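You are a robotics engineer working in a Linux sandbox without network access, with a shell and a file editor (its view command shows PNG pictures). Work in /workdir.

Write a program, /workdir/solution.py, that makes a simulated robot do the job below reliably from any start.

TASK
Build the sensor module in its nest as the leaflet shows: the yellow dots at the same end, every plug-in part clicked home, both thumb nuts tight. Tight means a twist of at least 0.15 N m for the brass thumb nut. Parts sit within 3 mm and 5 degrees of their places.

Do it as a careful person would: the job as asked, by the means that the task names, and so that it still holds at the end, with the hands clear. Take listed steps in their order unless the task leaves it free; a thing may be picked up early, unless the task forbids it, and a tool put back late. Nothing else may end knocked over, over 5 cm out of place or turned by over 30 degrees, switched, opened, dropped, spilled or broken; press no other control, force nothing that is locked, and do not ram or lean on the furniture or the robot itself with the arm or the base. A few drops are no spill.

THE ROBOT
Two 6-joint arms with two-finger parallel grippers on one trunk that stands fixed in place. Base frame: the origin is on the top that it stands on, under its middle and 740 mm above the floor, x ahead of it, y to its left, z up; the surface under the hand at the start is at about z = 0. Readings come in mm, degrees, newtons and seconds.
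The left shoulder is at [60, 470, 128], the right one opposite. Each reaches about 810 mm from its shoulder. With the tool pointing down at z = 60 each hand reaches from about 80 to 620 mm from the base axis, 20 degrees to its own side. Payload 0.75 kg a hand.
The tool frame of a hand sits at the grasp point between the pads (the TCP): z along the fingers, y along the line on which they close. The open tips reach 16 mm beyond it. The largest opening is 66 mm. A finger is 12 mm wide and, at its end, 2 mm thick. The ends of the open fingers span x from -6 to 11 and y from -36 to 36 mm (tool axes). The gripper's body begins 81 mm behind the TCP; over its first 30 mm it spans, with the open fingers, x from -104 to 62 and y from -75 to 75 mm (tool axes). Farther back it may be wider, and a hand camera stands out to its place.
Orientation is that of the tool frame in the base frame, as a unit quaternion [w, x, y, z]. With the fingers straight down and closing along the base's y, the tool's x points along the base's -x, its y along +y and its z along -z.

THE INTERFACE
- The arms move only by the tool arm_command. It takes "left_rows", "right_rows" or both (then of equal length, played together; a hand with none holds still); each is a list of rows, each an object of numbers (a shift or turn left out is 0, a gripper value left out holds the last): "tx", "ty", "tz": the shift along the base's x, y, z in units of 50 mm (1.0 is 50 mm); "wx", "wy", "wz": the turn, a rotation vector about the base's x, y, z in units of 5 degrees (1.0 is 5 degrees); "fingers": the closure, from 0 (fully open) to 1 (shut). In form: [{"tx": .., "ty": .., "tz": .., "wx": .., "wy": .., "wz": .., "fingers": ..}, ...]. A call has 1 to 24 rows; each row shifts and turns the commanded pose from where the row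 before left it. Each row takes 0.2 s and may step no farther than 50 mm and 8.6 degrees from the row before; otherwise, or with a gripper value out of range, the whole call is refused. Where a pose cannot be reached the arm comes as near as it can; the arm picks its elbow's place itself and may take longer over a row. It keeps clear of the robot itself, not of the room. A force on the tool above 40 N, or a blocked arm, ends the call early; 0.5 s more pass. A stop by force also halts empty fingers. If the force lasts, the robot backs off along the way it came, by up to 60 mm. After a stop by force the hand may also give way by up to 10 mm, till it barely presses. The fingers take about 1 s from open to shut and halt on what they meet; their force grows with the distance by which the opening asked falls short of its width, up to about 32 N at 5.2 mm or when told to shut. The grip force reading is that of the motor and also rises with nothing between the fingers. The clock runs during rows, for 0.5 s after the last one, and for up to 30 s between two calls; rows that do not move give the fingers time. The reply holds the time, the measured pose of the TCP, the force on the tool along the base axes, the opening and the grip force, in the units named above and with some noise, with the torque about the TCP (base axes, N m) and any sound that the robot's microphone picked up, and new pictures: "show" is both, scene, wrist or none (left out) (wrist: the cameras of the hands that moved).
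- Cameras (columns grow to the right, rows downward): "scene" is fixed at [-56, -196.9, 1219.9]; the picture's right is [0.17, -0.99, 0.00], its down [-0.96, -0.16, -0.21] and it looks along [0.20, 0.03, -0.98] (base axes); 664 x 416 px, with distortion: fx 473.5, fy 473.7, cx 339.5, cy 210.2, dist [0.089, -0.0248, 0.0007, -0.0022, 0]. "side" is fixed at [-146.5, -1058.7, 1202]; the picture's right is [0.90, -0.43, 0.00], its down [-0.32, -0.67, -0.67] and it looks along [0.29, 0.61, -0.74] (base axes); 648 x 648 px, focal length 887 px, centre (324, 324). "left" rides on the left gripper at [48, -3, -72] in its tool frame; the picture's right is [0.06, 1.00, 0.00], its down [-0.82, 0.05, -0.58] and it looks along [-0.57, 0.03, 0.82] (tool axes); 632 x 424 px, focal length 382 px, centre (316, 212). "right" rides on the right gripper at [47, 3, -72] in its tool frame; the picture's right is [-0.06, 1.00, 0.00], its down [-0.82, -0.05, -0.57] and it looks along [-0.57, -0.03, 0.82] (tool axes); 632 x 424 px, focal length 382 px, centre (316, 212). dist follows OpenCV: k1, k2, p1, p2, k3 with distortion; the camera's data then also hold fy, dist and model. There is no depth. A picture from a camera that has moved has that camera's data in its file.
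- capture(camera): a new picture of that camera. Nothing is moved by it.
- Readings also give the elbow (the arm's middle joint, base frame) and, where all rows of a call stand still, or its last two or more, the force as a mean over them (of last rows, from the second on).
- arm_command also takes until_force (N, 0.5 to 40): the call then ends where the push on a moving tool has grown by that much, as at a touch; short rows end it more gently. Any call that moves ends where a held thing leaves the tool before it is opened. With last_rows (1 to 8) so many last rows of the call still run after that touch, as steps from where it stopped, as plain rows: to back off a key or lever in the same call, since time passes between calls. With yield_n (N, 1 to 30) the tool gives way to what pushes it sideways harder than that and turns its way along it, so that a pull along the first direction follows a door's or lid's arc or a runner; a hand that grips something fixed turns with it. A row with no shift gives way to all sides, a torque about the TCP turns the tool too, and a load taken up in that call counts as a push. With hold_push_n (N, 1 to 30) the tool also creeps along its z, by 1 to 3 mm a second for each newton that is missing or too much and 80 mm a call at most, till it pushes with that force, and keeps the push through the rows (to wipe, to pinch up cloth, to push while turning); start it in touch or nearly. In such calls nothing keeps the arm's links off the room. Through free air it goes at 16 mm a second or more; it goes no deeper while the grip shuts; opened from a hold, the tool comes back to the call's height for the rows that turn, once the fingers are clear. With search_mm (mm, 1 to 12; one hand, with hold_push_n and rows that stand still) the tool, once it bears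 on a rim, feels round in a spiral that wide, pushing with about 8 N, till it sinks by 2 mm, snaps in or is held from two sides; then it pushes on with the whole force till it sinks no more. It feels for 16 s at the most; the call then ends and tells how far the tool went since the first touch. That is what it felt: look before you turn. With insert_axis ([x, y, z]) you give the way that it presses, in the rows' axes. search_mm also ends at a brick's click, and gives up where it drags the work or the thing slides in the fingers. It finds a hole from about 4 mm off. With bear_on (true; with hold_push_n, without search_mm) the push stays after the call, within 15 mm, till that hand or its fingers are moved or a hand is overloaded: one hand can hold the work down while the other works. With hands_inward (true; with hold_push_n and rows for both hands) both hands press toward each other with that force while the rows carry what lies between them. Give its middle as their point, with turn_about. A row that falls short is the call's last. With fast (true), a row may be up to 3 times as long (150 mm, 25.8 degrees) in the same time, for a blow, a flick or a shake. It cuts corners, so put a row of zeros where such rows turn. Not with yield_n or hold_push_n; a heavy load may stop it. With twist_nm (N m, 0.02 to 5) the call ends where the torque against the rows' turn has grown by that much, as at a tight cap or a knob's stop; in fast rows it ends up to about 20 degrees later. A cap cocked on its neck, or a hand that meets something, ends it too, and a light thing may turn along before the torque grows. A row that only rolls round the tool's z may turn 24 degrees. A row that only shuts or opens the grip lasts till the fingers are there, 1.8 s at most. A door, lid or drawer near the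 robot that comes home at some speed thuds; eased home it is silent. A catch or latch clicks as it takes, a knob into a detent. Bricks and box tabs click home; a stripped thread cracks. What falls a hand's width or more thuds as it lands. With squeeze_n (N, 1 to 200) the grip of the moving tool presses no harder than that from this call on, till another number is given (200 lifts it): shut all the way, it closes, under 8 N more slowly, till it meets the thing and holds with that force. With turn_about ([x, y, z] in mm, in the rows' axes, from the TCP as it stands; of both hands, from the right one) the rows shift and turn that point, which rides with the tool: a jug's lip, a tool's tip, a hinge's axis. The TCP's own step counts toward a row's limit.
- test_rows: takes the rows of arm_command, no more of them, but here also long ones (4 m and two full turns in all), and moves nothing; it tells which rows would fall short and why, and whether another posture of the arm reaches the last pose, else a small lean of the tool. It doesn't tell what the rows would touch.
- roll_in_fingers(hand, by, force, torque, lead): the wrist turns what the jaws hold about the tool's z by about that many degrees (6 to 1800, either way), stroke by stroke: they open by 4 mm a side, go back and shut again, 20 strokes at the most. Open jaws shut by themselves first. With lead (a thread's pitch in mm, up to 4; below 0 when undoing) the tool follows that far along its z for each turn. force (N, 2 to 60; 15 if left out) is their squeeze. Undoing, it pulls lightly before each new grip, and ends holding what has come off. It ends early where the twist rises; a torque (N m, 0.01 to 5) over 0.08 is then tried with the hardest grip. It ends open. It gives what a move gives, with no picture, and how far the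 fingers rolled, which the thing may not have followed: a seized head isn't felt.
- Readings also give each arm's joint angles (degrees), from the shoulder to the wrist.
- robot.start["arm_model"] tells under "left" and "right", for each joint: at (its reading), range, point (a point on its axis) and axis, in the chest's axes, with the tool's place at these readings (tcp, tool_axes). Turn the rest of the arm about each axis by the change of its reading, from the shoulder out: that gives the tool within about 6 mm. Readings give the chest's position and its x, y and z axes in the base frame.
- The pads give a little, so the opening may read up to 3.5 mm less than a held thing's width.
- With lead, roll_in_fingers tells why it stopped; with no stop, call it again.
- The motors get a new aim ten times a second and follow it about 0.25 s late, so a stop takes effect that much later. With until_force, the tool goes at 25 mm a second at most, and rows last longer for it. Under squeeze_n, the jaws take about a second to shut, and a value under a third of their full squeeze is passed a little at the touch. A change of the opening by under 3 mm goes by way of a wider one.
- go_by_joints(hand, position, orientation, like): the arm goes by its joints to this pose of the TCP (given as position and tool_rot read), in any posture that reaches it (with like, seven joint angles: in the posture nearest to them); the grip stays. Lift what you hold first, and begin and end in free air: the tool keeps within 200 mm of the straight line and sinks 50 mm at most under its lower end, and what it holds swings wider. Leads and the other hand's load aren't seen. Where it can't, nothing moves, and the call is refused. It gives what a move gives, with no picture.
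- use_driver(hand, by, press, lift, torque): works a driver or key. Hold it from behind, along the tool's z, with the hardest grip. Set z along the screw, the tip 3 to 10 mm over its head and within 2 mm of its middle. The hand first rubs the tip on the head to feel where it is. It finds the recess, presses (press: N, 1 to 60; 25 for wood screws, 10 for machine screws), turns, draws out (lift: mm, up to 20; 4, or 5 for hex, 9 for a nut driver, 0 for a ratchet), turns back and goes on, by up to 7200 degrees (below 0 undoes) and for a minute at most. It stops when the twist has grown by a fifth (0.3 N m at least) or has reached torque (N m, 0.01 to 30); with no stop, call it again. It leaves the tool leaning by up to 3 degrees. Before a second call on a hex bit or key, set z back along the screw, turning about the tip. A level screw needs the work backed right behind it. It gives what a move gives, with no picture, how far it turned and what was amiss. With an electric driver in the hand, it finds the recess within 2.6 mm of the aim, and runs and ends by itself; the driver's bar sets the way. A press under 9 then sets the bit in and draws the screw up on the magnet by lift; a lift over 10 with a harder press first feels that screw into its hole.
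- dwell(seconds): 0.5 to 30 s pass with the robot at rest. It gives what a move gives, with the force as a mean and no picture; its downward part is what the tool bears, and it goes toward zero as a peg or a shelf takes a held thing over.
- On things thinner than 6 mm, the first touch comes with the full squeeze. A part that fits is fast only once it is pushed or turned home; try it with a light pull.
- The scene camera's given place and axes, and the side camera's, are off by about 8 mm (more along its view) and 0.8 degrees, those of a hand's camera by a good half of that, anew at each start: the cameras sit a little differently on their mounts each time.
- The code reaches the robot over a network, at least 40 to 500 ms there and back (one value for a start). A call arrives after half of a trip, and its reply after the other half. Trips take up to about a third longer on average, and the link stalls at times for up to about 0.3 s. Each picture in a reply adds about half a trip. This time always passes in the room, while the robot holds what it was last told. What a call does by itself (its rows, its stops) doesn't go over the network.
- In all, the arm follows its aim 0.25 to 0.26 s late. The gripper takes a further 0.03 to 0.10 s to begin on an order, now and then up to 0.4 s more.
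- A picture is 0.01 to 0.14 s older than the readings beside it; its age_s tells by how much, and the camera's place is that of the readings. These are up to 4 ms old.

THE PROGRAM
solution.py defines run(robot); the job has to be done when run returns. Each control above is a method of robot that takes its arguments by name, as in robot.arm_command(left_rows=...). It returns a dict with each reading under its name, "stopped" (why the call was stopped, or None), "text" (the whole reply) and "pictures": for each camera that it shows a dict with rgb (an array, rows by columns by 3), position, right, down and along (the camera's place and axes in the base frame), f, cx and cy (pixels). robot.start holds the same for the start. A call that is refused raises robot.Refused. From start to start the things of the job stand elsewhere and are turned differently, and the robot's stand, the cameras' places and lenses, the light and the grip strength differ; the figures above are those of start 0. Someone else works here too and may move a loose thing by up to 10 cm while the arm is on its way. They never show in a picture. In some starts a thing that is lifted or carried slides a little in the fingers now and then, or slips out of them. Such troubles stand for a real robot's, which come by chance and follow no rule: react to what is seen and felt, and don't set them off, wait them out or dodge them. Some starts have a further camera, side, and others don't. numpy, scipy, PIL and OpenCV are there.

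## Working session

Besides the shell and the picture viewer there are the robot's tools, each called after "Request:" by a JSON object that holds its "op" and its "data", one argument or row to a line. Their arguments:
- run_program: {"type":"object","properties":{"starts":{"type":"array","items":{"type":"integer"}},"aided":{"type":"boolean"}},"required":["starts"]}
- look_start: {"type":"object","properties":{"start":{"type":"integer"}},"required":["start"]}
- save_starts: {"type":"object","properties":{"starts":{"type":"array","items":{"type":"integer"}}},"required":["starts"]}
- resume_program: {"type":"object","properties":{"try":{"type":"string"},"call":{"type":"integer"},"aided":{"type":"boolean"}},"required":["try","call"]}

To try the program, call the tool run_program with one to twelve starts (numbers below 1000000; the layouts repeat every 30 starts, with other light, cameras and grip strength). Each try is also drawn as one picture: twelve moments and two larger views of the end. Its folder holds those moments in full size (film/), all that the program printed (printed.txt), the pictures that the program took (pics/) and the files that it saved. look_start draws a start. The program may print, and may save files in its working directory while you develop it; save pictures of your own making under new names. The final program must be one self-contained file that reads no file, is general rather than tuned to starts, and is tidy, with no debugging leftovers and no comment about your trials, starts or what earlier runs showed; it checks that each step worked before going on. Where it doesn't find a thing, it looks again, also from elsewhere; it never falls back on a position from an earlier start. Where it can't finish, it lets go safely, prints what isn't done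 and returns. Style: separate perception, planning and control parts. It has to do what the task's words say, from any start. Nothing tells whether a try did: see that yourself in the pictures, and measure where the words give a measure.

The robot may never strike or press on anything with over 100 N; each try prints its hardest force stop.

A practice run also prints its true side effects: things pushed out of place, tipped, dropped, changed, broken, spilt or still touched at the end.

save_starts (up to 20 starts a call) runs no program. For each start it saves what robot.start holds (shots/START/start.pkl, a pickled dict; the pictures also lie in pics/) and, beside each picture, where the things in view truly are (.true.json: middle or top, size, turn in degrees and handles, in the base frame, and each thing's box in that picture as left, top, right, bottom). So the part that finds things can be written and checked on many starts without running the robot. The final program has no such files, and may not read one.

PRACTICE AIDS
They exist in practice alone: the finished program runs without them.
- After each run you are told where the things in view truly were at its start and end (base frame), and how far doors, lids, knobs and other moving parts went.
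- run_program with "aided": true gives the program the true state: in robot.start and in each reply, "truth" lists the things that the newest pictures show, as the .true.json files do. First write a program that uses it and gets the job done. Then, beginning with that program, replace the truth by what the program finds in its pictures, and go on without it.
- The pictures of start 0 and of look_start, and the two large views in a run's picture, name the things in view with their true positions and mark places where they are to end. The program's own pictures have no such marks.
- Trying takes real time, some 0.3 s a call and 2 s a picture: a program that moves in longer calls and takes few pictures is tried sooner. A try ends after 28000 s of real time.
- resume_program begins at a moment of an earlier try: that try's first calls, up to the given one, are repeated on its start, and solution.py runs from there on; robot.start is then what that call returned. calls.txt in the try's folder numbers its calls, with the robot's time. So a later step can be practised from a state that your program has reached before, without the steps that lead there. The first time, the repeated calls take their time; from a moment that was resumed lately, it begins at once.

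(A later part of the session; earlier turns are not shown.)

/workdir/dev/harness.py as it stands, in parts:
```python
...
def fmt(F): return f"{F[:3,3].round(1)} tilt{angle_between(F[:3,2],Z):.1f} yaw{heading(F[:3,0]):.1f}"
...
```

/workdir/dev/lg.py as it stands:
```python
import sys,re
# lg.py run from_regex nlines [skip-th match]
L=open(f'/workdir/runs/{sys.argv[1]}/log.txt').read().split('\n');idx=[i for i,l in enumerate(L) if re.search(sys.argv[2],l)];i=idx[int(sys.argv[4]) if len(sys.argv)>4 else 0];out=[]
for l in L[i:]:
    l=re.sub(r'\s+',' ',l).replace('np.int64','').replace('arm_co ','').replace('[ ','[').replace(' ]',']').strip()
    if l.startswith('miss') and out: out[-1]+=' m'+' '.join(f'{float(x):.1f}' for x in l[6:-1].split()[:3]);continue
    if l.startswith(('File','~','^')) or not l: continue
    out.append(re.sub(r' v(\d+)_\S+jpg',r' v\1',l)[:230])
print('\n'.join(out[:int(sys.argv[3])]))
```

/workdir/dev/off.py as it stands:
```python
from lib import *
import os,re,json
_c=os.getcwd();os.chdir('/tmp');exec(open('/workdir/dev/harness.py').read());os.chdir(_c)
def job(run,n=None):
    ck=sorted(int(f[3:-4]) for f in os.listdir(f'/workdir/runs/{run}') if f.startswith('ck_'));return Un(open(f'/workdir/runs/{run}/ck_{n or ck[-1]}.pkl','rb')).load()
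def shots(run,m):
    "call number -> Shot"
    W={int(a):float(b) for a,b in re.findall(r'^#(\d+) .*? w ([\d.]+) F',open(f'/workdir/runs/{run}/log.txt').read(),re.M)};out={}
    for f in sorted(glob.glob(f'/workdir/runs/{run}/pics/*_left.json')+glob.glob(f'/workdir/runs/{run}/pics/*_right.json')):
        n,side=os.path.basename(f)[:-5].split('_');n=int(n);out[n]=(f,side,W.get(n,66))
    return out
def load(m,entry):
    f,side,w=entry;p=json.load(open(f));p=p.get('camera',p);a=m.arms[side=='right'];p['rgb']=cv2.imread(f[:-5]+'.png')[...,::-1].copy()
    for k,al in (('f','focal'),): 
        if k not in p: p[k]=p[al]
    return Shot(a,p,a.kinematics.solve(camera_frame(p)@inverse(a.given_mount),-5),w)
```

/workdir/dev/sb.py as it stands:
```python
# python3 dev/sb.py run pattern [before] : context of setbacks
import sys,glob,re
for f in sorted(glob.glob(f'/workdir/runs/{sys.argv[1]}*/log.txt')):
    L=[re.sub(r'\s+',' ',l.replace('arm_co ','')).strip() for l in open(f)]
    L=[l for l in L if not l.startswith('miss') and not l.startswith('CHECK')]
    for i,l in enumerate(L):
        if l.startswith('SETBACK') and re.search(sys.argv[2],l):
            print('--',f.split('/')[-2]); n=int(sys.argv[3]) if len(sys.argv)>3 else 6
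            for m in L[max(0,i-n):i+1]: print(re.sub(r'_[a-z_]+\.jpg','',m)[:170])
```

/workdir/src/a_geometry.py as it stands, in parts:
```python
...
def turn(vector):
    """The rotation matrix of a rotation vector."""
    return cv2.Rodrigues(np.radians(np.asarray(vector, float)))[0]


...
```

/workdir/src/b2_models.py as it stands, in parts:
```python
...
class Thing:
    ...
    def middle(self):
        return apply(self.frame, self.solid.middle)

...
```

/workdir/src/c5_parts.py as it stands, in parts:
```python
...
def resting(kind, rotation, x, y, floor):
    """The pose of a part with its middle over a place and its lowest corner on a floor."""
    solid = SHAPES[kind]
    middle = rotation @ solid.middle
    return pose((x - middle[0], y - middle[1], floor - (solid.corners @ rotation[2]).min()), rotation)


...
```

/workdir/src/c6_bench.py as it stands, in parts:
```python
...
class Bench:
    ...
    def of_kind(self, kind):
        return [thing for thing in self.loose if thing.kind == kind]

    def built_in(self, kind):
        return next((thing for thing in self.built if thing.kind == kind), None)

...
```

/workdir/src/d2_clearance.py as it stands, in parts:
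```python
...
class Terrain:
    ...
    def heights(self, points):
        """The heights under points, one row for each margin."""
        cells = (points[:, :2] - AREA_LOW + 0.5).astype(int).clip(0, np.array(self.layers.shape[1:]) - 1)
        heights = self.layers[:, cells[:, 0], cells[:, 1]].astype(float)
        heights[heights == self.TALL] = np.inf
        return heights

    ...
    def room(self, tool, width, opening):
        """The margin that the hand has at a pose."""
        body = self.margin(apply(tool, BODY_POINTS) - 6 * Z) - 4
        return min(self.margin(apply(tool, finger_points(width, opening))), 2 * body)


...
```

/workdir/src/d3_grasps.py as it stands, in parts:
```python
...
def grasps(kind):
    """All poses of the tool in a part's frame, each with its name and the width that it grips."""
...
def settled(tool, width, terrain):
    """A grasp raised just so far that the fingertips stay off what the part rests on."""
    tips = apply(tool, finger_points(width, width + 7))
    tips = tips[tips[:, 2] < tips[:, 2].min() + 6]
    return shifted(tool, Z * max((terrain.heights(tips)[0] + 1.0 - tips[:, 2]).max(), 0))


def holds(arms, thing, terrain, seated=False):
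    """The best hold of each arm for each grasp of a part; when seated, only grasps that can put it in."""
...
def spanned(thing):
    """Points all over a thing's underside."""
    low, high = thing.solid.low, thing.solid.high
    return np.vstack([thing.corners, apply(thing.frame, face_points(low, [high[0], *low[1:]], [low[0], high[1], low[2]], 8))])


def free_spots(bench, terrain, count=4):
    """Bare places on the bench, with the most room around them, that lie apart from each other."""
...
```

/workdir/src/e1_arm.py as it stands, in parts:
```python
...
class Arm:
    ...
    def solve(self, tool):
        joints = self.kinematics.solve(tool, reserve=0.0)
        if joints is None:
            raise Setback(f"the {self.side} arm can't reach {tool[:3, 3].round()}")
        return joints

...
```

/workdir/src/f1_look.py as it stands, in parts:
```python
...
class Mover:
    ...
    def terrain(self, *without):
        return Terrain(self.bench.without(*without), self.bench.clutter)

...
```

Request:
{"op": "run_program", "data": {
  "starts": [0,2,4,9,10,11,12,14],
  "aided": true
}}

```text
start 0: the program ran to its end; ended at 1258 s after 466 calls; force stops 0; side effects: none; picture: runs/025_start0/film.png
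truly, at the start (base frame, mm): circuit board middle [89.0, -280.0, 5.0], turned -172.0 degrees; clear cover middle [415.0, -524.0, 28.0], turned -89.0 degrees; spacer middle [430.0, 93.0, 7.0], turned 147.0 degrees; spacer middle [168.0, 64.0, 7.0], turned -165.0 degrees; spacer middle [284.0, 397.0, 7.0], turned 35.0 degrees; spacer middle [475.0, 244.0, 7.0], turned -13.0 degrees; terminal plug middle [244.0, 280.0, 15.0], turned 59.0 degrees; blade fuse middle [381.0, -90.0, 5.0], turned 113.0 degrees; blade fuse middle [146.0, -94.0, 5.0], turned 145.0 degrees; relay middle [164.0, -147.0, 16.0], turned -65.0 degrees; red sensor card middle [237.0, 159.0, 25.0], turned -92.0 degrees; blue sensor card middle [301.0, 308.0, 25.0], turned -92.0 degrees; yellow sensor card middle [239.0, 259.0, 25.0], turned -92.0 degrees; terminal plug middle [62.0, 175.0, 12.0], turned -12.0 degrees; brass thumb nut middle [387.0, 301.0, 16.0], turned 164.0 degrees; brass thumb nut middle [352.0, 180.0, 16.0], turned -28.0 degrees
truly, at the end (base frame, mm): circuit board middle [270.0, -101.0, 47.0], turned -91.0 degrees; clear cover middle [270.0, -101.0, 55.0], turned 89.0 degrees; spacer middle [254.0, -183.0, 35.0], turned 54.0 degrees; spacer middle [256.0, -17.0, 35.0], turned 135.0 degrees; spacer middle [286.0, -18.0, 35.0], turned -30.0 degrees; terminal plug middle [269.0, -167.0, 57.0], turned 90.0 degrees; blade fuse middle [271.0, -53.0, 58.0], turned -91.0 degrees; blade fuse middle [271.0, -72.0, 58.0], turned -91.0 degrees; relay middle [270.0, -91.0, 61.0], turned -91.0 degrees; red sensor card middle [270.0, -110.0, 61.0], turned 89.0 degrees; blue sensor card middle [270.0, -129.0, 61.0], turned 89.0 degrees; yellow sensor card middle [270.0, -148.0,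 61.0], turned 89.0 degrees; terminal plug middle [271.0, -34.0, 57.0], turned -91.0 degrees; brass thumb nut middle [269.0, -232.0, 41.0], turned 166.0 degrees; brass thumb nut middle [271.0, 32.0, 41.0], turned 136.0 degrees; board rest middle [250.0, -430.0, 7.0], turned -90.0 degrees

start 2: the program ran to its end; ended at 508 s after 233 calls; force stops 2, the hardest at 42 N; side effects: none; picture: runs/025_start2/film.png
truly, at the start (base frame, mm): circuit board middle [47.0, -293.0, 5.0], turned 24.0 degrees; clear cover middle [374.0, -397.0, 28.0], turned -93.0 degrees; spacer middle [71.0, 68.0, 7.0], turned 140.0 degrees; spacer middle [239.0, 208.0, 16.0], turned 0.0 degrees; spacer middle [231.0, 113.0, 6.0], turned 3.0 degrees; spacer middle [166.0, 231.0, 7.0], turned 40.0 degrees; terminal plug middle [367.0, 289.0, 20.0], turned 148.0 degrees; blade fuse middle [331.0, 408.0, 5.0], turned -10.0 degrees; blade fuse middle [365.0, -1.0, 5.0], turned 73.0 degrees; relay middle [181.0, 383.0, 16.0], turned 19.0 degrees; red sensor card middle [240.0, 155.0, 25.0], turned -90.0 degrees; blue sensor card middle [300.0, 305.0, 25.0], turned -90.0 degrees; yellow sensor card middle [240.0, 255.0, 25.0], turned -90.0 degrees; terminal plug middle [355.0, 224.0, 20.0], turned -169.0 degrees; brass thumb nut middle [482.0, 275.0, 8.0], turned 168.0 degrees; brass thumb nut middle [394.0, 234.0, 16.0], turned 113.0 degrees
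truly, at the end (base frame, mm): circuit board middle [104.0, -82.0, 5.0], turned 30.0 degrees; clear cover middle [374.0, -397.0, 28.0], turned -93.0 degrees; spacer middle [285.0, -183.0, 35.0], turned 43.0 degrees; spacer middle [304.0, 23.0, 60.0], turned -65.0 degrees; spacer middle [255.0, -184.0, 35.0], turned -124.0 degrees; spacer middle [255.0, -18.0, 35.0], turned 145.0 degrees; terminal plug middle [472.0, 129.0, 7.0], turned 126.0 degrees; blade fuse middle [331.0, 408.0, 5.0], turned -10.0 degrees; blade fuse middle [386.0, -165.0, 5.0], turned 145.0 degrees; relay middle [181.0, 383.0, 16.0], turned 19.0 degrees; red sensor card middle [350.0, -50.0, 56.0], turned -14.0 degrees; blue sensor card middle [420.0, 94.0, 4.0], turned 45.0 degrees; yellow sensor card middle [361.0, 14.0, 43.0], turned -150.0 degrees; terminal plug middle [443.0, -80.0, 11.0], turned -43.0 degrees; brass thumb nut middle [482.0, 275.0, 8.0], turned 168.0 degrees; brass thumb nut middle [516.0, 64.0, 12.0], turned -36.0 degrees
spacer: the left arm stopped: stopped in row 19 (left hand): the held thing left the tool; the commanded pose is now the measured one
spacer: the place of the spacer isn't seen
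spacer: the place of the spacer isn't seen
SKIP spacer skip
board: the board has shifted too far in the fingers
board: the right arm stopped: stopped in row 4 (right hand): the force on the tool passed its limit at 41 N (the readings are from after the stop); the commanded pose is now the measured one
board: the right arm stopped: stopped in row 4 (right hand): the force on the tool passed its limit at 42 N (the readings are from after the stop); the commanded pose is now the measured one
SKIP board skip

start 4: the program ran to its end; ended at 1069 s after 423 calls; force stops 0; side effects: none; picture: runs/025_start4/film.png
truly, at the start (base frame, mm): circuit board middle [44.0, -223.0, 7.0], turned 26.0 degrees; clear cover middle [473.0, -395.0, 28.0], turned 0.0 degrees; spacer middle [334.0, -41.0, 7.0], turned -155.0 degrees; spacer middle [292.0, 520.0, 7.0], turned 117.0 degrees; spacer middle [182.0, -21.0, 7.0], turned -134.0 degrees; spacer middle [110.0, 50.0, 7.0], turned 40.0 degrees; terminal plug middle [131.0, 330.0, 12.0], turned 131.0 degrees; blade fuse middle [355.0, 390.0, 13.0], turned 108.0 degrees; blade fuse middle [394.0, 132.0, 5.0], turned 42.0 degrees; relay middle [515.0, 471.0, 16.0], turned 93.0 degrees; red sensor card middle [240.0, 255.0, 25.0], turned -90.0 degrees; blue sensor card middle [300.0, 405.0, 25.0], turned -90.0 degrees; yellow sensor card middle [240.0, 355.0, 25.0], turned -90.0 degrees; terminal plug middle [161.0, 237.0, 12.0], turned -7.0 degrees; brass thumb nut middle [409.0, 363.0, 16.0], turned 61.0 degrees; brass thumb nut middle [331.0, 326.0, 16.0], turned -68.0 degrees
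truly, at the end (base frame, mm): circuit board middle [269.0, -1.0, 47.0], turned -90.0 degrees; clear cover middle [269.0, -2.0, 56.0], turned -90.0 degrees; spacer middle [254.0, 82.0, 35.0], turned 72.0 degrees; spacer middle [284.0, 82.0, 35.0], turned 25.0 degrees; spacer middle [284.0, -84.0, 35.0], turned 94.0 degrees; spacer middle [254.0, -84.0, 35.0], turned -91.0 degrees; terminal plug middle [269.0, -68.0, 57.0], turned -90.0 degrees; blade fuse middle [269.0, 27.0, 58.0], turned -90.0 degrees; blade fuse middle [269.0, 46.0, 58.0], turned -90.0 degrees; relay middle [269.0, 8.0, 61.0], turned 90.0 degrees; red sensor card middle [269.0, -11.0, 61.0], turned 90.0 degrees; blue sensor card middle [269.0, -30.0, 61.0], turned -90.0 degrees; yellow sensor card middle [269.0, -49.0, 61.0], turned 90.0 degrees; terminal plug middle [269.0, 65.0, 57.0], turned 90.0 degrees; brass thumb nut middle [269.0, -133.0, 41.0], turned -158.0 degrees; brass thumb nut middle [269.0, 131.0, 41.0], turned 38.0 degrees
spacer: the spacer isn't where it was seen
plug: the left arm stopped: out of reach

start 9: the program ran to its end; ended at 227 s after 99 calls; force stops 0; side effects: none; picture: runs/025_start9/film.png
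truly, at the start (base frame, mm): circuit board middle [108.0, -274.0, 5.0], turned -111.0 degrees; clear cover middle [380.0, -162.0, 28.0], turned 88.0 degrees; spacer middle [248.0, 477.0, 7.0], turned -2.0 degrees; spacer middle [440.0, 287.0, 7.0], turned -132.0 degrees; spacer middle [439.0, -28.0, 7.0], turned 42.0 degrees; spacer middle [369.0, 76.0, 7.0], turned 153.0 degrees; terminal plug middle [292.0, 360.0, 21.0], turned -88.0 degrees; blade fuse middle [524.0, 368.0, 5.0], turned 164.0 degrees; blade fuse middle [139.0, 125.0, 5.0], turned -116.0 degrees; relay middle [396.0, 420.0, 24.0], turned 56.0 degrees; red sensor card middle [236.0, 258.0, 25.0], turned -88.0 degrees; blue sensor card middle [290.0, 410.0, 25.0], turned -88.0 degrees; yellow sensor card middle [232.0, 358.0, 25.0], turned -88.0 degrees; terminal plug middle [409.0, 196.0, 12.0], turned 63.0 degrees; brass thumb nut middle [502.0, 313.0, 8.0], turned -148.0 degrees; brass thumb nut middle [415.0, 156.0, 8.0], turned 87.0 degrees
truly, at the end (base frame, mm): circuit board middle [108.0, -274.0, 5.0], turned -111.0 degrees; clear cover middle [380.0, -162.0, 28.0], turned 88.0 degrees; spacer middle [255.0, -84.0, 35.0], turned 65.0 degrees; spacer middle [285.0, -84.0, 35.0], turned 133.0 degrees; spacer middle [285.0, 82.0, 35.0], turned 67.0 degrees; spacer middle [255.0, 82.0, 35.0], turned 60.0 degrees; terminal plug middle [292.0, 360.0, 21.0], turned -88.0 degrees; blade fuse middle [524.0, 368.0, 5.0], turned 164.0 degrees; blade fuse middle [139.0, 125.0, 5.0], turned -116.0 degrees; relay middle [396.0, 420.0, 24.0], turned 56.0 degrees; red sensor card middle [236.0, 258.0, 25.0], turned -88.0 degrees; blue sensor card middle [290.0, 410.0, 25.0], turned -88.0 degrees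; yellow sensor card middle [232.0, 358.0, 25.0], turned -88.0 degrees; terminal plug middle [409.0, 196.0, 12.0], turned 63.0 degrees; brass thumb nut middle [502.0, 313.0, 8.0], turned -148.0 degrees; brass thumb nut middle [415.0, 156.0, 8.0], turned 87.0 degrees
board: no grasp brings the board to its place
board: no grasp brings the board to its place
board: no grasp brings the board to its place
SKIP board skip

start 10: the program ran to its end; ended at 1188 s after 463 calls; force stops 0; side effects: none; picture: runs/025_start10/film.png
truly, at the start (base frame, mm): circuit board middle [72.0, -217.0, 5.0], turned -86.0 degrees; clear cover middle [399.0, -423.0, 28.0], turned 103.0 degrees; spacer middle [440.0, 113.0, 7.0], turned -26.0 degrees; spacer middle [174.0, -39.0, 7.0], turned 167.0 degrees; spacer middle [447.0, -22.0, 7.0], turned -104.0 degrees; spacer middle [351.0, 85.0, 7.0], turned -178.0 degrees; terminal plug middle [320.0, 240.0, 20.0], turned 2.0 degrees; blade fuse middle [484.0, 357.0, 5.0], turned 155.0 degrees; blade fuse middle [369.0, -179.0, 5.0], turned -112.0 degrees; relay middle [98.0, 22.0, 16.0], turned 117.0 degrees; red sensor card middle [240.0, 155.0, 25.0], turned -90.0 degrees; blue sensor card middle [300.0, 305.0, 25.0], turned -90.0 degrees; yellow sensor card middle [240.0, 255.0, 25.0], turned -90.0 degrees; terminal plug middle [383.0, 180.0, 20.0], turned 35.0 degrees; brass thumb nut middle [524.0, 216.0, 8.0], turned -144.0 degrees; brass thumb nut middle [438.0, 63.0, 8.0], turned -44.0 degrees
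truly, at the end (base frame, mm): circuit board middle [269.0, -99.0, 47.0], turned -90.0 degrees; clear cover middle [270.0, -99.0, 55.0], turned -90.0 degrees; spacer middle [254.0, -182.0, 35.0], turned -118.0 degrees; spacer middle [255.0, -16.0, 35.0], turned 137.0 degrees; spacer middle [284.0, -182.0, 35.0], turned -105.0 degrees; spacer middle [285.0, -16.0, 35.0], turned 120.0 degrees; terminal plug middle [269.0, -165.0, 57.0], turned -90.0 degrees; blade fuse middle [270.0, -51.0, 58.0], turned -90.0 degrees; blade fuse middle [269.0, -70.0, 58.0], turned -90.0 degrees; relay middle [269.0, -89.0, 61.0], turned -90.0 degrees; red sensor card middle [269.0, -108.0, 61.0], turned 90.0 degrees; blue sensor card middle [269.0, -127.0, 61.0], turned 90.0 degrees; yellow sensor card middle [269.0, -146.0, 61.0], turned 89.0 degrees; terminal plug middle [270.0, -32.0, 57.0], turned -90.0 degrees; brass thumb nut middle [269.0, -231.0, 41.0], turned 107.0 degrees; brass thumb nut middle [271.0, 33.0, 41.0], turned -94.0 degrees
nut: the left arm stopped: stopped in row 8 (left hand): the held thing left the tool; the commanded pose is now the measured one

start 11: the program ran to its end; ended at 1283 s after 434 calls; force stops 0; side effects: none; picture: runs/025_start11/film.png
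truly, at the start (base frame, mm): circuit board middle [194.0, -275.0, 5.0], turned -6.0 degrees; clear cover middle [379.0, -332.0, 28.0], turned -107.0 degrees; spacer middle [418.0, 314.0, 7.0], turned -112.0 degrees; spacer middle [343.0, 283.0, 15.0], turned -59.0 degrees; spacer middle [3.0, 262.0, 7.0], turned 36.0 degrees; spacer middle [365.0, 7.0, 7.0], turned 162.0 degrees; terminal plug middle [284.0, 305.0, 20.0], turned -114.0 degrees; blade fuse middle [92.0, 75.0, 5.0], turned 91.0 degrees; blade fuse middle [92.0, 211.0, 5.0], turned -162.0 degrees; relay middle [410.0, 132.0, 16.0], turned -148.0 degrees; red sensor card middle [190.0, 205.0, 25.0], turned -90.0 degrees; blue sensor card middle [250.0, 355.0, 25.0], turned -90.0 degrees; yellow sensor card middle [190.0, 305.0, 25.0], turned -90.0 degrees; terminal plug middle [220.0, 142.0, 7.0], turned 63.0 degrees; brass thumb nut middle [446.0, 358.0, 8.0], turned 116.0 degrees; brass thumb nut middle [421.0, 206.0, 8.0], turned 35.0 degrees
truly, at the end (base frame, mm): circuit board middle [221.0, -49.0, 47.0], turned -90.0 degrees; clear cover middle [221.0, -50.0, 55.0], turned 90.0 degrees; spacer middle [236.0, 34.0, 35.0], turned -130.0 degrees; spacer middle [206.0, 33.0, 35.0], turned -167.0 degrees; spacer middle [206.0, -132.0, 35.0], turned -125.0 degrees; spacer middle [235.0, -132.0, 35.0], turned 130.0 degrees; terminal plug middle [221.0, 17.0, 57.0], turned 90.0 degrees; blade fuse middle [220.0, -2.0, 58.0], turned -90.0 degrees; blade fuse middle [221.0, -21.0, 58.0], turned -90.0 degrees; relay middle [220.0, -40.0, 61.0], turned -90.0 degrees; red sensor card middle [220.0, -59.0, 61.0], turned 89.0 degrees; blue sensor card middle [221.0, -78.0, 61.0], turned 90.0 degrees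; yellow sensor card middle [221.0, -97.0, 61.0], turned 89.0 degrees; terminal plug middle [221.0, -116.0, 57.0], turned 90.0 degrees; brass thumb nut middle [221.0, 83.0, 41.0], turned -142.0 degrees; brass thumb nut middle [221.0, -181.0, 41.0], turned 39.0 degrees

start 12: the program ran to its end; ended at 1215 s after 460 calls; force stops 1, the hardest at 40 N; side effects: none; picture: runs/025_start12/film.png
truly, at the start (base frame, mm): circuit board middle [79.0, -285.0, 5.0], turned 42.0 degrees; clear cover middle [378.0, -404.0, 28.0], turned -85.0 degrees; spacer middle [489.0, 319.0, 7.0], turned 21.0 degrees; spacer middle [263.0, 221.0, 15.0], turned 159.0 degrees; spacer middle [348.0, 414.0, 15.0], turned 140.0 degrees; spacer middle [404.0, 489.0, 7.0], turned 28.0 degrees; terminal plug middle [300.0, 355.0, 21.0], turned -90.0 degrees; blade fuse middle [93.0, 170.0, 5.0], turned 137.0 degrees; blade fuse middle [308.0, 322.0, 15.0], turned -106.0 degrees; relay middle [389.0, 174.0, 16.0], turned 24.0 degrees; red sensor card middle [240.0, 255.0, 25.0], turned -90.0 degrees; blue sensor card middle [300.0, 405.0, 25.0], turned -90.0 degrees; yellow sensor card middle [240.0, 355.0, 25.0], turned -90.0 degrees; terminal plug middle [151.0, 350.0, 12.0], turned 58.0 degrees; brass thumb nut middle [409.0, 342.0, 16.0], turned -107.0 degrees; brass thumb nut middle [372.0, 298.0, 16.0], turned -173.0 degrees
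truly, at the end (base frame, mm): circuit board middle [270.0, 1.0, 47.0], turned -90.0 degrees; clear cover middle [271.0, 0.0, 55.0], turned 90.0 degrees; spacer middle [255.0, -82.0, 35.0], turned -145.0 degrees; spacer middle [285.0, -82.0, 35.0], turned -29.0 degrees; spacer middle [256.0, 84.0, 35.0], turned -61.0 degrees; spacer middle [286.0, 84.0, 35.0], turned 12.0 degrees; terminal plug middle [270.0, -66.0, 57.0], turned 90.0 degrees; blade fuse middle [270.0, 29.0, 58.0], turned -90.0 degrees; blade fuse middle [270.0, 48.0, 58.0], turned -90.0 degrees; relay middle [270.0, 10.0, 61.0], turned -90.0 degrees; red sensor card middle [270.0, -9.0, 61.0], turned 90.0 degrees; blue sensor card middle [270.0, -28.0, 61.0], turned -90.0 degrees; yellow sensor card middle [270.0, -47.0, 61.0], turned 89.0 degrees; terminal plug middle [270.0, 67.0, 57.0], turned 89.0 degrees; brass thumb nut middle [271.0, 133.0, 41.0], turned 72.0 degrees; brass thumb nut middle [271.0, -131.0, 41.0], turned 114.0 degrees
spacer: the spacer isn't where it was seen
spacer: the spacer isn't where it was seen
nut: the left arm stopped: stopped in row 13 (left hand): the force on the tool passed its limit at 40 N (the readings are from after the stop); the commanded pose is now the measured one

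start 14: the program ran to its end; ended at 1165 s after 448 calls; force stops 0; side effects: none; picture: runs/025_start14/film.png
truly, at the start (base frame, mm): circuit board middle [138.0, -229.0, 17.0], turned -53.0 degrees; clear cover middle [451.0, -228.0, 28.0], turned 85.0 degrees; spacer middle [513.0, 581.0, 7.0], turned 121.0 degrees; spacer middle [112.0, 303.0, 7.0], turned 135.0 degrees; spacer middle [409.0, 405.0, 15.0], turned 18.0 degrees; spacer middle [452.0, 424.0, 7.0], turned 106.0 degrees; terminal plug middle [394.0, 439.0, 20.0], turned -54.0 degrees; blade fuse middle [351.0, 282.0, 5.0], turned -19.0 degrees; blade fuse middle [382.0, 516.0, 13.0], turned -30.0 degrees; relay middle [343.0, 576.0, 7.0], turned 65.0 degrees; red sensor card middle [240.0, 355.0, 25.0], turned -90.0 degrees; blue sensor card middle [300.0, 505.0, 25.0], turned -90.0 degrees; yellow sensor card middle [240.0, 455.0, 25.0], turned -90.0 degrees; terminal plug middle [294.0, 386.0, 20.0], turned -117.0 degrees; brass thumb nut middle [590.0, 442.0, 8.0], turned 98.0 degrees; brass thumb nut middle [439.0, 361.0, 12.0], turned 89.0 degrees
truly, at the end (base frame, mm): circuit board middle [270.0, 99.0, 47.0], turned -91.0 degrees; clear cover middle [270.0, 98.0, 56.0], turned -90.0 degrees; spacer middle [284.0, 16.0, 35.0], turned -10.0 degrees; spacer middle [286.0, 182.0, 35.0], turned 65.0 degrees; spacer middle [256.0, 182.0, 35.0], turned -10.0 degrees; spacer middle [254.0, 16.0, 35.0], turned -6.0 degrees; terminal plug middle [271.0, 165.0, 57.0], turned 89.0 degrees; blade fuse middle [270.0, 146.0, 58.0], turned -91.0 degrees; blade fuse middle [270.0, 127.0, 58.0], turned -91.0 degrees; relay middle [270.0, 108.0, 61.0], turned -91.0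 degrees; red sensor card middle [270.0, 89.0, 61.0], turned -91.0 degrees; blue sensor card middle [270.0, 70.0, 61.0], turned 89.0 degrees; yellow sensor card middle [270.0, 51.0, 61.0], turned -91.0 degrees; terminal plug middle [269.0, 32.0, 57.0], turned 89.0 degrees; brass thumb nut middle [269.0, -33.0, 41.0], turned 17.0 degrees; brass thumb nut middle [271.0, 231.0, 41.0], turned -47.0 degrees
spacer: the spacer isn't where it was seen
yellow card: the yellow card has shifted too far in the fingers
```

```bash
cd /workdir
python3 dev/ins.py 025 'relay|plug|card|fuse' | cut -c1-170; grep -h follow runs/025*/log.txt | awk '{print substr($2,2)}' | sort | awk '{a[NR]=$1} END{print NR,a[1],a[2],a[5],a[int(NR/10)],a[int(NR/2)]}'
```

```text
red  0 l -20 t20,20 m1 s.48 +[-0.1 -0.7 2.1] SNAP s.51 L-1.0/T1
blue 0 l 30 t30,30 m1 s.63 rub +[1.1 -1.1 1.8] SNAP s.62 L2.2/T2
yell 0 l 30 t34,30 m1 s.61 rub SNAP +[0.4 -2.1 2.7] s.58 L2.0/T2
red  10 l 20 t20,20 m1 M[0. 3. 0.] s.55 SNAP +[1.2 -0.7 1.7] s.58 L-1.0/T1
blue 10 l -20 t20,20 m1 M[1. 2. 0.] s.27 rub +[-0.5 -0.8 3.6] SNAP s.43 L1.4/T1
yell 10 l -30 t30,30 m1 s.34 rub -[0.2 -5.2 -2.4] s.40 rub +[1.8 -2.8 3.6] SNAP s.26 L-3.5/T0
red  11 l -10 t10,10 m1 s.56 SNAP +[-0.2 -0.7 0.3] s.52 L0.7/T1
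blue 11 l -10 t10,10 m1 s.51 rub SNAP -[0.6 -4.9 -0.7] s.40 L1.0/T2
yell 11 l -20 t20,20 m1 s.37 rub +[-0. -1.2 1.5] SNAP s.39 L2.7/T1
red  12 l 0 t0,0 m1 s.56 +[0.1 -0.6 1.6] SNAP s.60 L-0.3/T1
blue 12 l 0 t0,0 m1 s.60 +[0.1 -0.5 1. ] SNAP s.55 L1.6/T1
yell 12 l 10 t10,10 m1 s.45 rub +[1.8 0.2 2. ] SNAP s.48 L-1.9/T1
red  14 l 10 t10,10 m1 s.48 rub +[0.2 -0.9 2.4] SNAP s.52 L0.4/T0
blue 14 l 0 t0,0 m1 s.58 +[0.2 -0.1 3.1] SNAP s.56 L-0.4/T1
yell 14 l 36 t36,36 m1 s.63 !too far in the fingers
yell 14 l 0 t0,0 m3 s.59 rub +[0.2 -1.4 2.7] SNAP s.62 L-0.1/T1
red  4 l 0 t0,0 m1 s.61 rub +[0.1 -1.5 1.3] SNAP s.64 L-2.0/T2
blue 4 l 0 t0,0 m1 s.53 rub +[1. 1.5 3. ] SNAP s.54 L-2.5/T2
yell 4 l 10 t10,10 m1 s.47 rub +[1.3 -0.2 1.6] SNAP s.47 L-2.4/T2
fuse 0 l 42 t48,42 m2 s.54 rub +[1.5 -1.2 3.1] SNAP s.47 L1.2/T1
fuse 0 l 42 t48,42 m2 s.53 rub +[1.6 -1.4 3. ] SNAP s.50 L1.0/T1
fuse 10 l 42 t48,42 m2 s.41 +[-0.2 -0.9 3.1] SNAP s.42 L1.6/T0
fuse 10 l 42 t48,42 m2 M[1.5 3. 0. ] s.43 +[0.7 -0.8 2.8] SNAP s.44 L1.1/T0
fuse 11 l 42 t48,42 m1 s.50 rub +[0.8 -0.9 1.6] SNAP s.47 L0.2/T0
fuse 11 l 42 t48,42 m2 s.56 rub +[-0.4 -2.8 2.2] SNAP s.51 L0.1/T1
fuse 12 l 48 t42,48 m2 s.46 rub +[0.2 -0.7 1.6] SNAP s.35 L1.1/T1
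fuse 12 l 42 t48,42 m2 s.41 rub +[1. -0.1 3. ] SNAP s.43 L0.0/T1
fuse 14 l 48 t42,48 m1 s.51 +[0. 0. 2.8] SNAP s.45 L1.1/T1
fuse 14 l 42 t48,42 m1 s.55 +[0.6 -0.8 2.8] SNAP s.55 L-1.2/T1
fuse 4 l 48 t42,48 m1 s.57 rub +[0.9 -1.7 2.7] SNAP s.48 L-1.4/T2
fuse 4 l 42 t48,42 m1 s.52 +[1.1 -0.5 2.5] SNAP s.52 L0.9/T0
plug 0 l 10 t10,10 m1 M[0. 2. 0.] s.58 rub +[0.1 -0.9 1.6] SNAP s.48 L0.2/T0
plug 0 r 10 t10,10 m2 M[0. 3. 0.] s.38 +[0.2 0.5 3.1] SNAP s.44 L0.4/T0
plug 10 l 10 t10,10 m1 s.34 +[0.6 -0.3 3.2] SNAP s.46 L0.5/T0
plug 10 r 0 t0,0 m2 M[0. 0. -3.] s.65 rub SNAP +[1. -0.9 1.9] s.56 L3.2/T3
plug 11 l 10 t10,10 m1 s.54 rub +[0.9 -1.9 3.3] SNAP s.49 L0.3/T0
plug 11 r 10 t10,10 m3 s.47 +[0.5 -0.1 3. ] SNAP s.47 L-0.2/T0
plug 12 l 10 t10,10 m2 s.30 +[0.9 -0.4 3.1] SNAP s.38 L0.3/T0
plug 12 l -10 t10,10 m1 s.53 +[0.2 -0.3 3. ] SNAP s.61 L1.4/T1
plug 14 l 10 t10,10 m1 s.40 +[0.9 -1.1 2.9] SNAP s.45 L0.8/T0
plug 14 l 10 t10,10 m1 s.48 +[-0.3 -0.2 2.7] SNAP s.52 L0.5/T0
plug 4 l 10 t10,10 m1 s.52 rub +[1.6 -1.1 1.6] SNAP s.48 L0.4/T0
plug 4 l -20 t20,20 m1 ! stopped: out of reach
plug 4 r 10 t10,10 m3 s.48 rub +[1.9 0.5 3.5] SNAP s.49 L1.1/T0
rela 0 r 0 t0,0 m1 s.37 +[0.3 0.4 3.1] SNAP s.37 L-0.2/T1
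rela 10 l 20 t20,20 m1 s.46 rub +[0.6 -0.6 3.7] M[-1. 2. 0.] s.21 rub +[1.8 -0.2 -0.7] SNAP s.51 L-0.8/T1
rela 11 l -10 t10,10 m1 s.53 rub +[-0.4 -0.2 2.6] SNAP s.47 L0.1/T1
rela 12 l 0 t0,0 m1 s.46 rub +[1.2 0.3 2.1] SNAP s.43 L0.1/T0
rela 14 l 0 t0,0 m2 s.50 rub +[0.2 -0.8 2.6] SNAP s.48 L0.5/T0
rela 4 l 0 t0,0 m1 s.48 SNAP +[-0.2 0.1 -0.5] s.41 L7.2/T7 s.44 L0.6/T0
240 0.43 0.44 0.47 0.58 0.77
```

```bash
cd /workdir; python3 dev/ins.py 025 'nut|board|cover' | cut -c1-170; python3 dev/sb.py 025_start4 'out of reach' 8; python3 dev/sb.py 025_start12 'force' 8;  python3 dev/sb.py 025_start14 'shifted' 9; python3 dev/sb.py 025_start10 'left the' 6
```

```text
boar 0 r -20 t20,20 m1 s.64 +[0.2 0.3 0.3] c.45 T0
boar 10 r 0 t1,0 m1 s.68 +[0.5 -0.1 0.4] c.59 T0
boar 11 r 10 t10,10 m1 s.73 +[-0.4 0.3 0.5] c.59 T0
boar 12 r 20 t20,20 m1 s.75 +[-0.3 0.3 0.2] c.53 T0
boar 14 l 0 t0,0 m2 s.73 +[0.4 -0.2 -0.2] c.59 T0
boar 2 r 30 t30,30 m1 s.54 rub -[1.7 8.1 13.2] rub -[-0. 9. 14.] !too far in the fingers
boar 2 r 0 t1,0 m3 s.45 !s now the measured one
boar 2 r 0 t1,0 m5 s.38 !s now the measured one
boar 4 r 10 t8,10 m1 s.74 +[0.4 0.5 1.4] c.59 T0
cove 0 r 0 t0,0 m1 s.54 +[0.7 -0.2 11.2] c.45 T0
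cove 10 r 0 t0,0 m1 s.63 +[0.5 -0.3 11. ] c.40 T0
cove 11 r 0 t0,0 m1 s.67 +[1.1 -0.8 10.7] c.63 T0
cove 12 r 0 t0,0 m1 s.64 +[-0. 0.1 10.8] c.45 T0
cove 14 r -20 t20,20 m1 s.52 +[0.1 -0.2 11.6] c.42 T0
cove 4 r -10 t10,10 m1 s.57 +[0. -0.6 4.5] c.63 T0
nut 0 l 0 t0,0 m1 s.36 M[0. 2. 0.] rub +[1.1 -2.1 1. ] c.66 T0
nut 0 r 0 t0,0 m2 s.36 +[-0.2 0.5 1.8] c.67 T0
nut 10 l 0 t0,0 m1 s.35 +[0.2 -0.1 0.8] c.66 T0
nut 10 r 0 t0,0 m3 s.33 rub +[0.4 2.4 1.6] c.65 T0
nut 11 l 0 t0,0 m1 s.40 +[-0.4 0.1 2. ] c.68 T0
nut 11 r 0 t0,0 m2 s.40 +[0.5 -0.2 1.7] c.67 T0
nut 12 l 0 t0,0 m1 s.29 +[0.2 0.3 1.7] c.69 T0
nut 12 l 20 t20,20 m1 s.33 rub !s now the measured one
nut 12 r 0 t0,0 m3 s.37 +[0.6 1.1 1. ] c.64 T0
nut 14 l -20 t31,20 m2 s.39 rub +[0.8 -0.8 1.6] c.60 T0
nut 14 l 20 t20,20 m1 s.34 rub +[1. -2.6 3.1] c.83 T0
nut 4 l 0 t0,0 m1 s.38 +[-0.3 -1.1 2.1] c.68 T0
nut 4 l 20 t20,20 m1 s.42 +[0.3 -0. 2. ] c.86 T0
-- 025_start4
#262 t544.2 l r9 [119.9 291.6 142.8] w 65.9 F [ 4. -11. 2.]
inspected plug ('[130.5 330.2 -0.2] tilt0.2 yaw132.8', 0.16) was [131. 328. 11.] v079
TRUE [131.0, 330.0, 12.0] tilt 0 yaw 131.0 [0.0, 23.0]
plan left 0 -20 final cost2.6+3.1 open42,42 tilt20,20 cpu1.0
#263 t551.2 l r24 [127.5 319. 129.4] w 41.9 F [-4. 4. -3.]
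#264 t555.4 l r18 [124.8 332.8 52.4] w 41.9 F [ 2. -1. 8.]
fit refit plug sup0.69 n222 [ 0.3 -0.1 -0.7 0.3 0.2 -0.8] v080
#265 t556.7 l r2 [125.8 331.3 48.8] w 41.9 F [-2. 4. 4.] left hand out of reach, approached as far as the arm can: row 2 (row 2: joint 6 at its end (1 is at the shoulder)
SETBACK the left arm stopped: out of reach
-- 025_start12
fit hand nut sup0.79 n139 [-0.2 0. -0.3 0. -0.5 0. ] v111
#397 t994.2 l r23 [ 271.8 -125.1 81.3] w 22.3 F [ 12. -28. 3.]
follow l0.57
#398 t996.3 l r2 [ 271. -124.8 64.5] w 22.3 F [ 3. -7. 5.]
#399 t997.7 l r2 [ 269.4 -124.3 64.5] w 22.3 F [ 4. -11. 1.]
#400 t998.9 l r2 [ 270.8 -124.9 64.5] w 22.3 F [ 12. -32. 0.]
#401 t1000.5 l r4 [ 271.3 -123.4 57.8] w 22.3 F [ 6. -14. 14.]
#402 t1003.8 l r20 [ 271. -121.8 58.6] w 22.3 F [-8. 18. -5.] stopped in row 13 (left hand): the force on the tool passed its limit at 40 N (the readings are from after t
SETBACK the left arm stopped: stopped in row 13 (left hand): the force on the tool passed its limit at 40 N (the readings are from after the stop); the commanded pose is 
-- 025_start14
#167 t384.7 l r2 [247.4 449.8 41.3] w 41.9 F [ 3. -1. 7.]
#168 t385.9 l r1 [247.3 449.7 41.1] w 27.3 F [ 3. -1. 8.]
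#169 t387.8 l r5 [247. 451.9 71.1] w 27.3 F [ -1. 0. -10.]
follow l0.93
fit hand yellow card sup0.48 n146 [ 0.6 0.1 -0.6 -0.1 0.8 0. ] v053
#170 t394.3 l r24 [265.6 125.6 112.5] w 27.3 F [-7. 11. -1.]
#171 t396.7 l r8 [266.5 65.2 84.9] w 27.3 F [ 3. -2. 7.]
follow l0.85
fit sight board sup0.63 n532 [ 2. -1.1 0.8 -0. -0. -0. ] v054
SETBACK the yellow card has shifted too far in the fingers
-- 025_start10
#385 t931.4 l r2 [520.9 218.7 24.8] w 38.0 F [ 5. -3. 5.]
#386 t932.6 l r1 [520.8 218.9 23.8] w 22.8 F [-8. 4. 5.]
#387 t934.7 l r6 [520.8 218.8 52. ] w 22.8 F [ 1. -1. -9.]
follow l0.87
fit hand nut sup0.50 n161 [-0.4 -0. 0.5 0. 0.3 -0. ] v106
#388 t937.9 l r23 [472.5 172.7 131. ] w 0.0 F [-17. 13. -5.] stopped in row 8 (left hand): the held thing left the tool; the commanded pose is now the measured one stoppe
SETBACK the left arm stopped: stopped in row 8 (left hand): the held thing left the tool; the commanded pose is now the measured one
```

```bash
cd /workdir; python3 dev/lg.py 025_start2 '===== spacer' 32 3 | cut -c1-160; ls runs/025_start2/v*.jpg | head -30 | xargs -n1 basename | tr '\n' ' '
```

```text
===== spacer t321 cpu44 real478 rss377
#144 t324.6 r r13 [287.5 -574.5 296.8] w 25.6 F [1. 2. -8.]
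#145 t328.7 l r17 [77.4 107.3 147.8] w 65.9 F [0. 2. 2.]
inspected spacer ('[67.8 67.6 0.] tilt0.0 yaw-0.0', 0.09) was [67. 68. 7.] v030
TRUE [71.0, 68.0, 7.0] tilt 0 yaw 140.0 [0.0, 14.0]
plan right 0 0 final cost0.1+2.5 open26,26 tilt0,0 cpu0.1
#146 t333.5 l r16 [276.4 578.3 298.8] w 65.9 F [0. -0. -10.]
#147 t339.0 r r24 [69.1 72.5 116.2] w 25.6 F [-1. -24. -4.]
#148 t340.4 r r4 [68.5 71.3 36.9] w 25.6 F [1. -1. 5.]
fit refit spacer sup0.64 n92 [2.5 -1.1 0.9 -0. 0.3 -0.] v031
#149 t341.5 r r2 [69.3 72.2 32.9] w 25.6 F [-1. -14. 2.] m-2.2 -0.1 -1.3
#150 t342.6 r r2 [70.7 72.2 33.5] w 25.6 F [-1. 5. -6.] m-0.8 -0.0 -0.7
#151 t343.6 r r2 [71.2 71.2 20.4] w 25.6 F [0. 4. 5.] m-0.4 -1.0 0.6
#152 t344.6 r r2 [71.1 74. 19.8] w 25.6 F [-0. -4. 4.] m-0.5 1.8 -0.1
#153 t345.9 r r1 [70.9 74.4 19.9] w 10.6 F [-1. -22. 0.]
#154 t347.7 r r6 [70.7 71.6 46.1] w 10.6 F [1. 0. -9.]
follow l0.87
fit hand spacer sup0.43 n110 [-0. -0. -0.4 0. 0.2 0.] v032
#155 t353.0 r r19 [279. -183. 78.6] w 10.6 F [-1. -0. 6.]
follow l0.77
fit sight housing sup0.65 n299 [0.5 0.1 0.4 0.2 0.2 0.3] v033
#156 t354.9 r r2 [283.3 -181.1 72.7] w 10.6 F [-1. 0. 6.] m0.7 2.6 1.4
#157 t355.9 r r2 [283.1 -181.6 71.8] w 10.6 F [-1. -1. 4.] m0.5 2.1 0.5
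#158 t357.0 r r2 [282.1 -183.1 70.7] w 10.6 F [-3. -4. 2.] m-0.6 0.6 -0.5
#159 t358.4 r r4 [281.9 -184.3 59.6] w 10.6 F [2. 2. 7.] m-0.7 -0.6 12.4
ENTER (0, 0) True [-0.7 -0.6 12.4]
#160 t359.6 r r3 [281.5 -185. 46.3] w 10.6 F [2. 4. 15.] m-1.2 -1.2 -0.9
#161 t360.6 r r1 [280.9 -185.2 44.6] w 25.0 F [-2. -3. 10.]
#162 t362.2 r r5 [280.2 -186. 70.2] w 25.6 F [0. -0. -10.]
fit confirm spacer sup0.42 n83 [-0.6 -0.4 0.3 -0.1 -0. 0.] v034
TRUE [285.0, -184.0, 35.0] tilt 0 yaw 43.0 [28.0, 42.0]
CHECKPOINT 162 board
v001_inspect_spacer.jpg v002_refit_spacer.jpg v003_hand_spacer.jpg v004_sight_housing.jpg v005_confirm_spacer.jpg v006_inspect_tray.jpg v007_inspect_spacer.jpg v008_refit_spacer.jpg v009_hand_spacer.jpg v010_inspect_spacer.jpg v011_inspect_spacer.jpg v012_inspect_tray.jpg v013_inspect_spacer.jpg v014_refit_spacer.jpg v015_hand_spacer.jpg v016_refit_spacer.jpg v017_hand_spacer.jpg v018_refit_spacer.jpg v019_hand_spacer.jpg v020_sight_housing.jpg v021_inspect_spacer.jpg v022_refit_spacer.jpg v023_hand_spacer.jpg v024_sight_housing.jpg v025_inspect_spacer.jpg v026_refit_spacer.jpg v027_hand_spacer.jpg v028_sight_housing.jpg v029_confirm_spacer.jpg v030_inspect_spacer.jpg 
```

```bash
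cd /workdir; grep -n -B14 -m1 "left the tool" runs/025_start2/log.txt | cut -c1-170; cd dev; cat > t47.py <<'E'
from rec import *
m=job('025_start9');b=m.bench.of_kind('board')[0];print(fmt(b.frame));T=m.terrain(b)
print([(t.kind,t.middle.round()) for t in m.bench.loose if t.middle[1]<0])
tk=holds(m.arms,b,T);print('takes',{(k[0][0],int(k[2])):round(h.cost,1) for k,h in tk.items()})
seat=m.steps[0];g=m.bench.built_in('housing').frame@seat.frame
st=holds(m.arms,Thing('board',g),T,True);print('seats',{(k[0][0],int(k[2])):round(h.cost,1) for k,h in st.items()})
sp=free_spots(m.bench,T);print(sp)
for s in sp: print(s,[y for y in range(0,360,30) if T.heights(spanned(Thing('board',resting('board',turn(Z*y),*s,0))))[3].max()==0])
k=m.arms[1].kinematics
for name,gr,w in grasps('board'):
    t=b.frame@gr
    if -t[2,2]>.8: print(int(name[1]),k.solve(t,-50).round(),k.solve(t) is not None,T.room(settled(t,w,T),w,43))
print(k.limits)
E
python3 t47.py
```

```text
75-#47 t116.8 arm_co l r18  [246.3 209.7  52.2] w 25.9 F [ 1. -3.  6.]  
76-  fit refit spacer sup0.78 n65 [-0.1  0.   0.4  0.  -0.  -0. ] v008_refit_spacer.jpg
77-#48 t118.0 arm_co l r2  [245.4 209.2  47.1] w 25.9 F [ 3. -2.  7.]  
78-     miss [ 2.74  0.46  0.87 -0.36 -0.2  -0.1 ]
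79-#49 t119.0 arm_co l r2  [241.9 208.5  45.9] w 25.9 F [-2.  6.  2.]  
80-     miss [-0.81 -0.21 -0.35  0.26 -0.16 -0.03]
81-#50 t120.0 arm_co l r2  [241.9 208.5  34.3] w 25.9 F [ 1. -4.  6.]  
82-     miss [-0.69 -0.15  2.1  -0.07 -0.01  0.02]
83-#51 t121.0 arm_co l r2  [242.5 209.4  32.3] w 25.9 F [-0. -2.  6.]  
84-     miss [-0.06  0.73  0.08  0.03  0.07  0.01]
85-#52 t122.2 arm_co l r1  [242.4 209.6  31.9] w 10.6 F [-0.  0.  6.]  
86-#53 t123.9 arm_co l r5  [242.6 212.9  58. ] w 10.6 F [  0.   2. -14.]  
87-  follow l0.54
88-  fit hand spacer sup0.29 n99 [-0.6  0.   0.1 -0.1  0.3  0. ] v009_hand_spacer.jpg
89:#54 t129.1 arm_co l r22  [283.7  -9.6 121.9] w 0.0 F [ 12. -30.   4.] stopped in row 19 (left hand): the held thing left the tool; the commanded pose is now the measur
[ 111.3 -275.4    0.6] tilt0.3 yaw-111.8
[('board', array([ 111., -275.,    5.])), ('cover', array([ 386., -160.,   28.])), ('relay', array([ 589., -713.,   14.])), ('relay', array([ 254., -327.,   14.])), ('relay', array([ 249., -403.,    7.]))]
takes {}
seats {('l', -30): np.float64(3.9), ('l', -20): np.float64(0.6), ('l', -10): np.float64(0.2), ('r', -10): np.float64(0.2), ('l', 0): np.float64(0.0), ('r', 0): np.float64(0.0), ('l', 10): np.float64(0.2), ('r', 10): np.float64(0.2), ('r', 20): np.float64(0.6), ('r', 30): np.float64(1.4)}
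[array([104., -88.]), array([132.,  36.]), array([432., 548.]), array([356., 628.])]
[104. -88.] [30, 60, 90, 210, 240, 270]
[132.  36.] [120, 300]
[432. 548.] [0, 30, 60, 90, 120, 150, 180, 210, 240, 270, 300, 330]
[356. 628.] [0, 150, 180, 330]
-30 [  73.   10.  128.    2.   72. -176.] False 16
-20 [  73.    2.  134.    2.   63. -176.] False 16
-10 [  74.   -5.  141.    1.   54. -175.] False 16
0 [  75.  -12.  147.   -0.   44. -173.] False 16
10 [  77.  -18.  154.   -3.   34. -169.] False 14
20 [  79.  -24.  161.  -10.   23. -160.] False -10
30 [  82.  -27.  168.  -37.   12. -131.] False -10
-36 [  73.   14.  124.    2.   78. -177.] False 16
36 [ 85. -28. 173. -87.  10. -79.] False -10
[[-174.  174.]
 [-103.   69.]
 [  11.  148.]
 [-174.  174.]
 [   6.  125.]
 [-174.  174.]]
```

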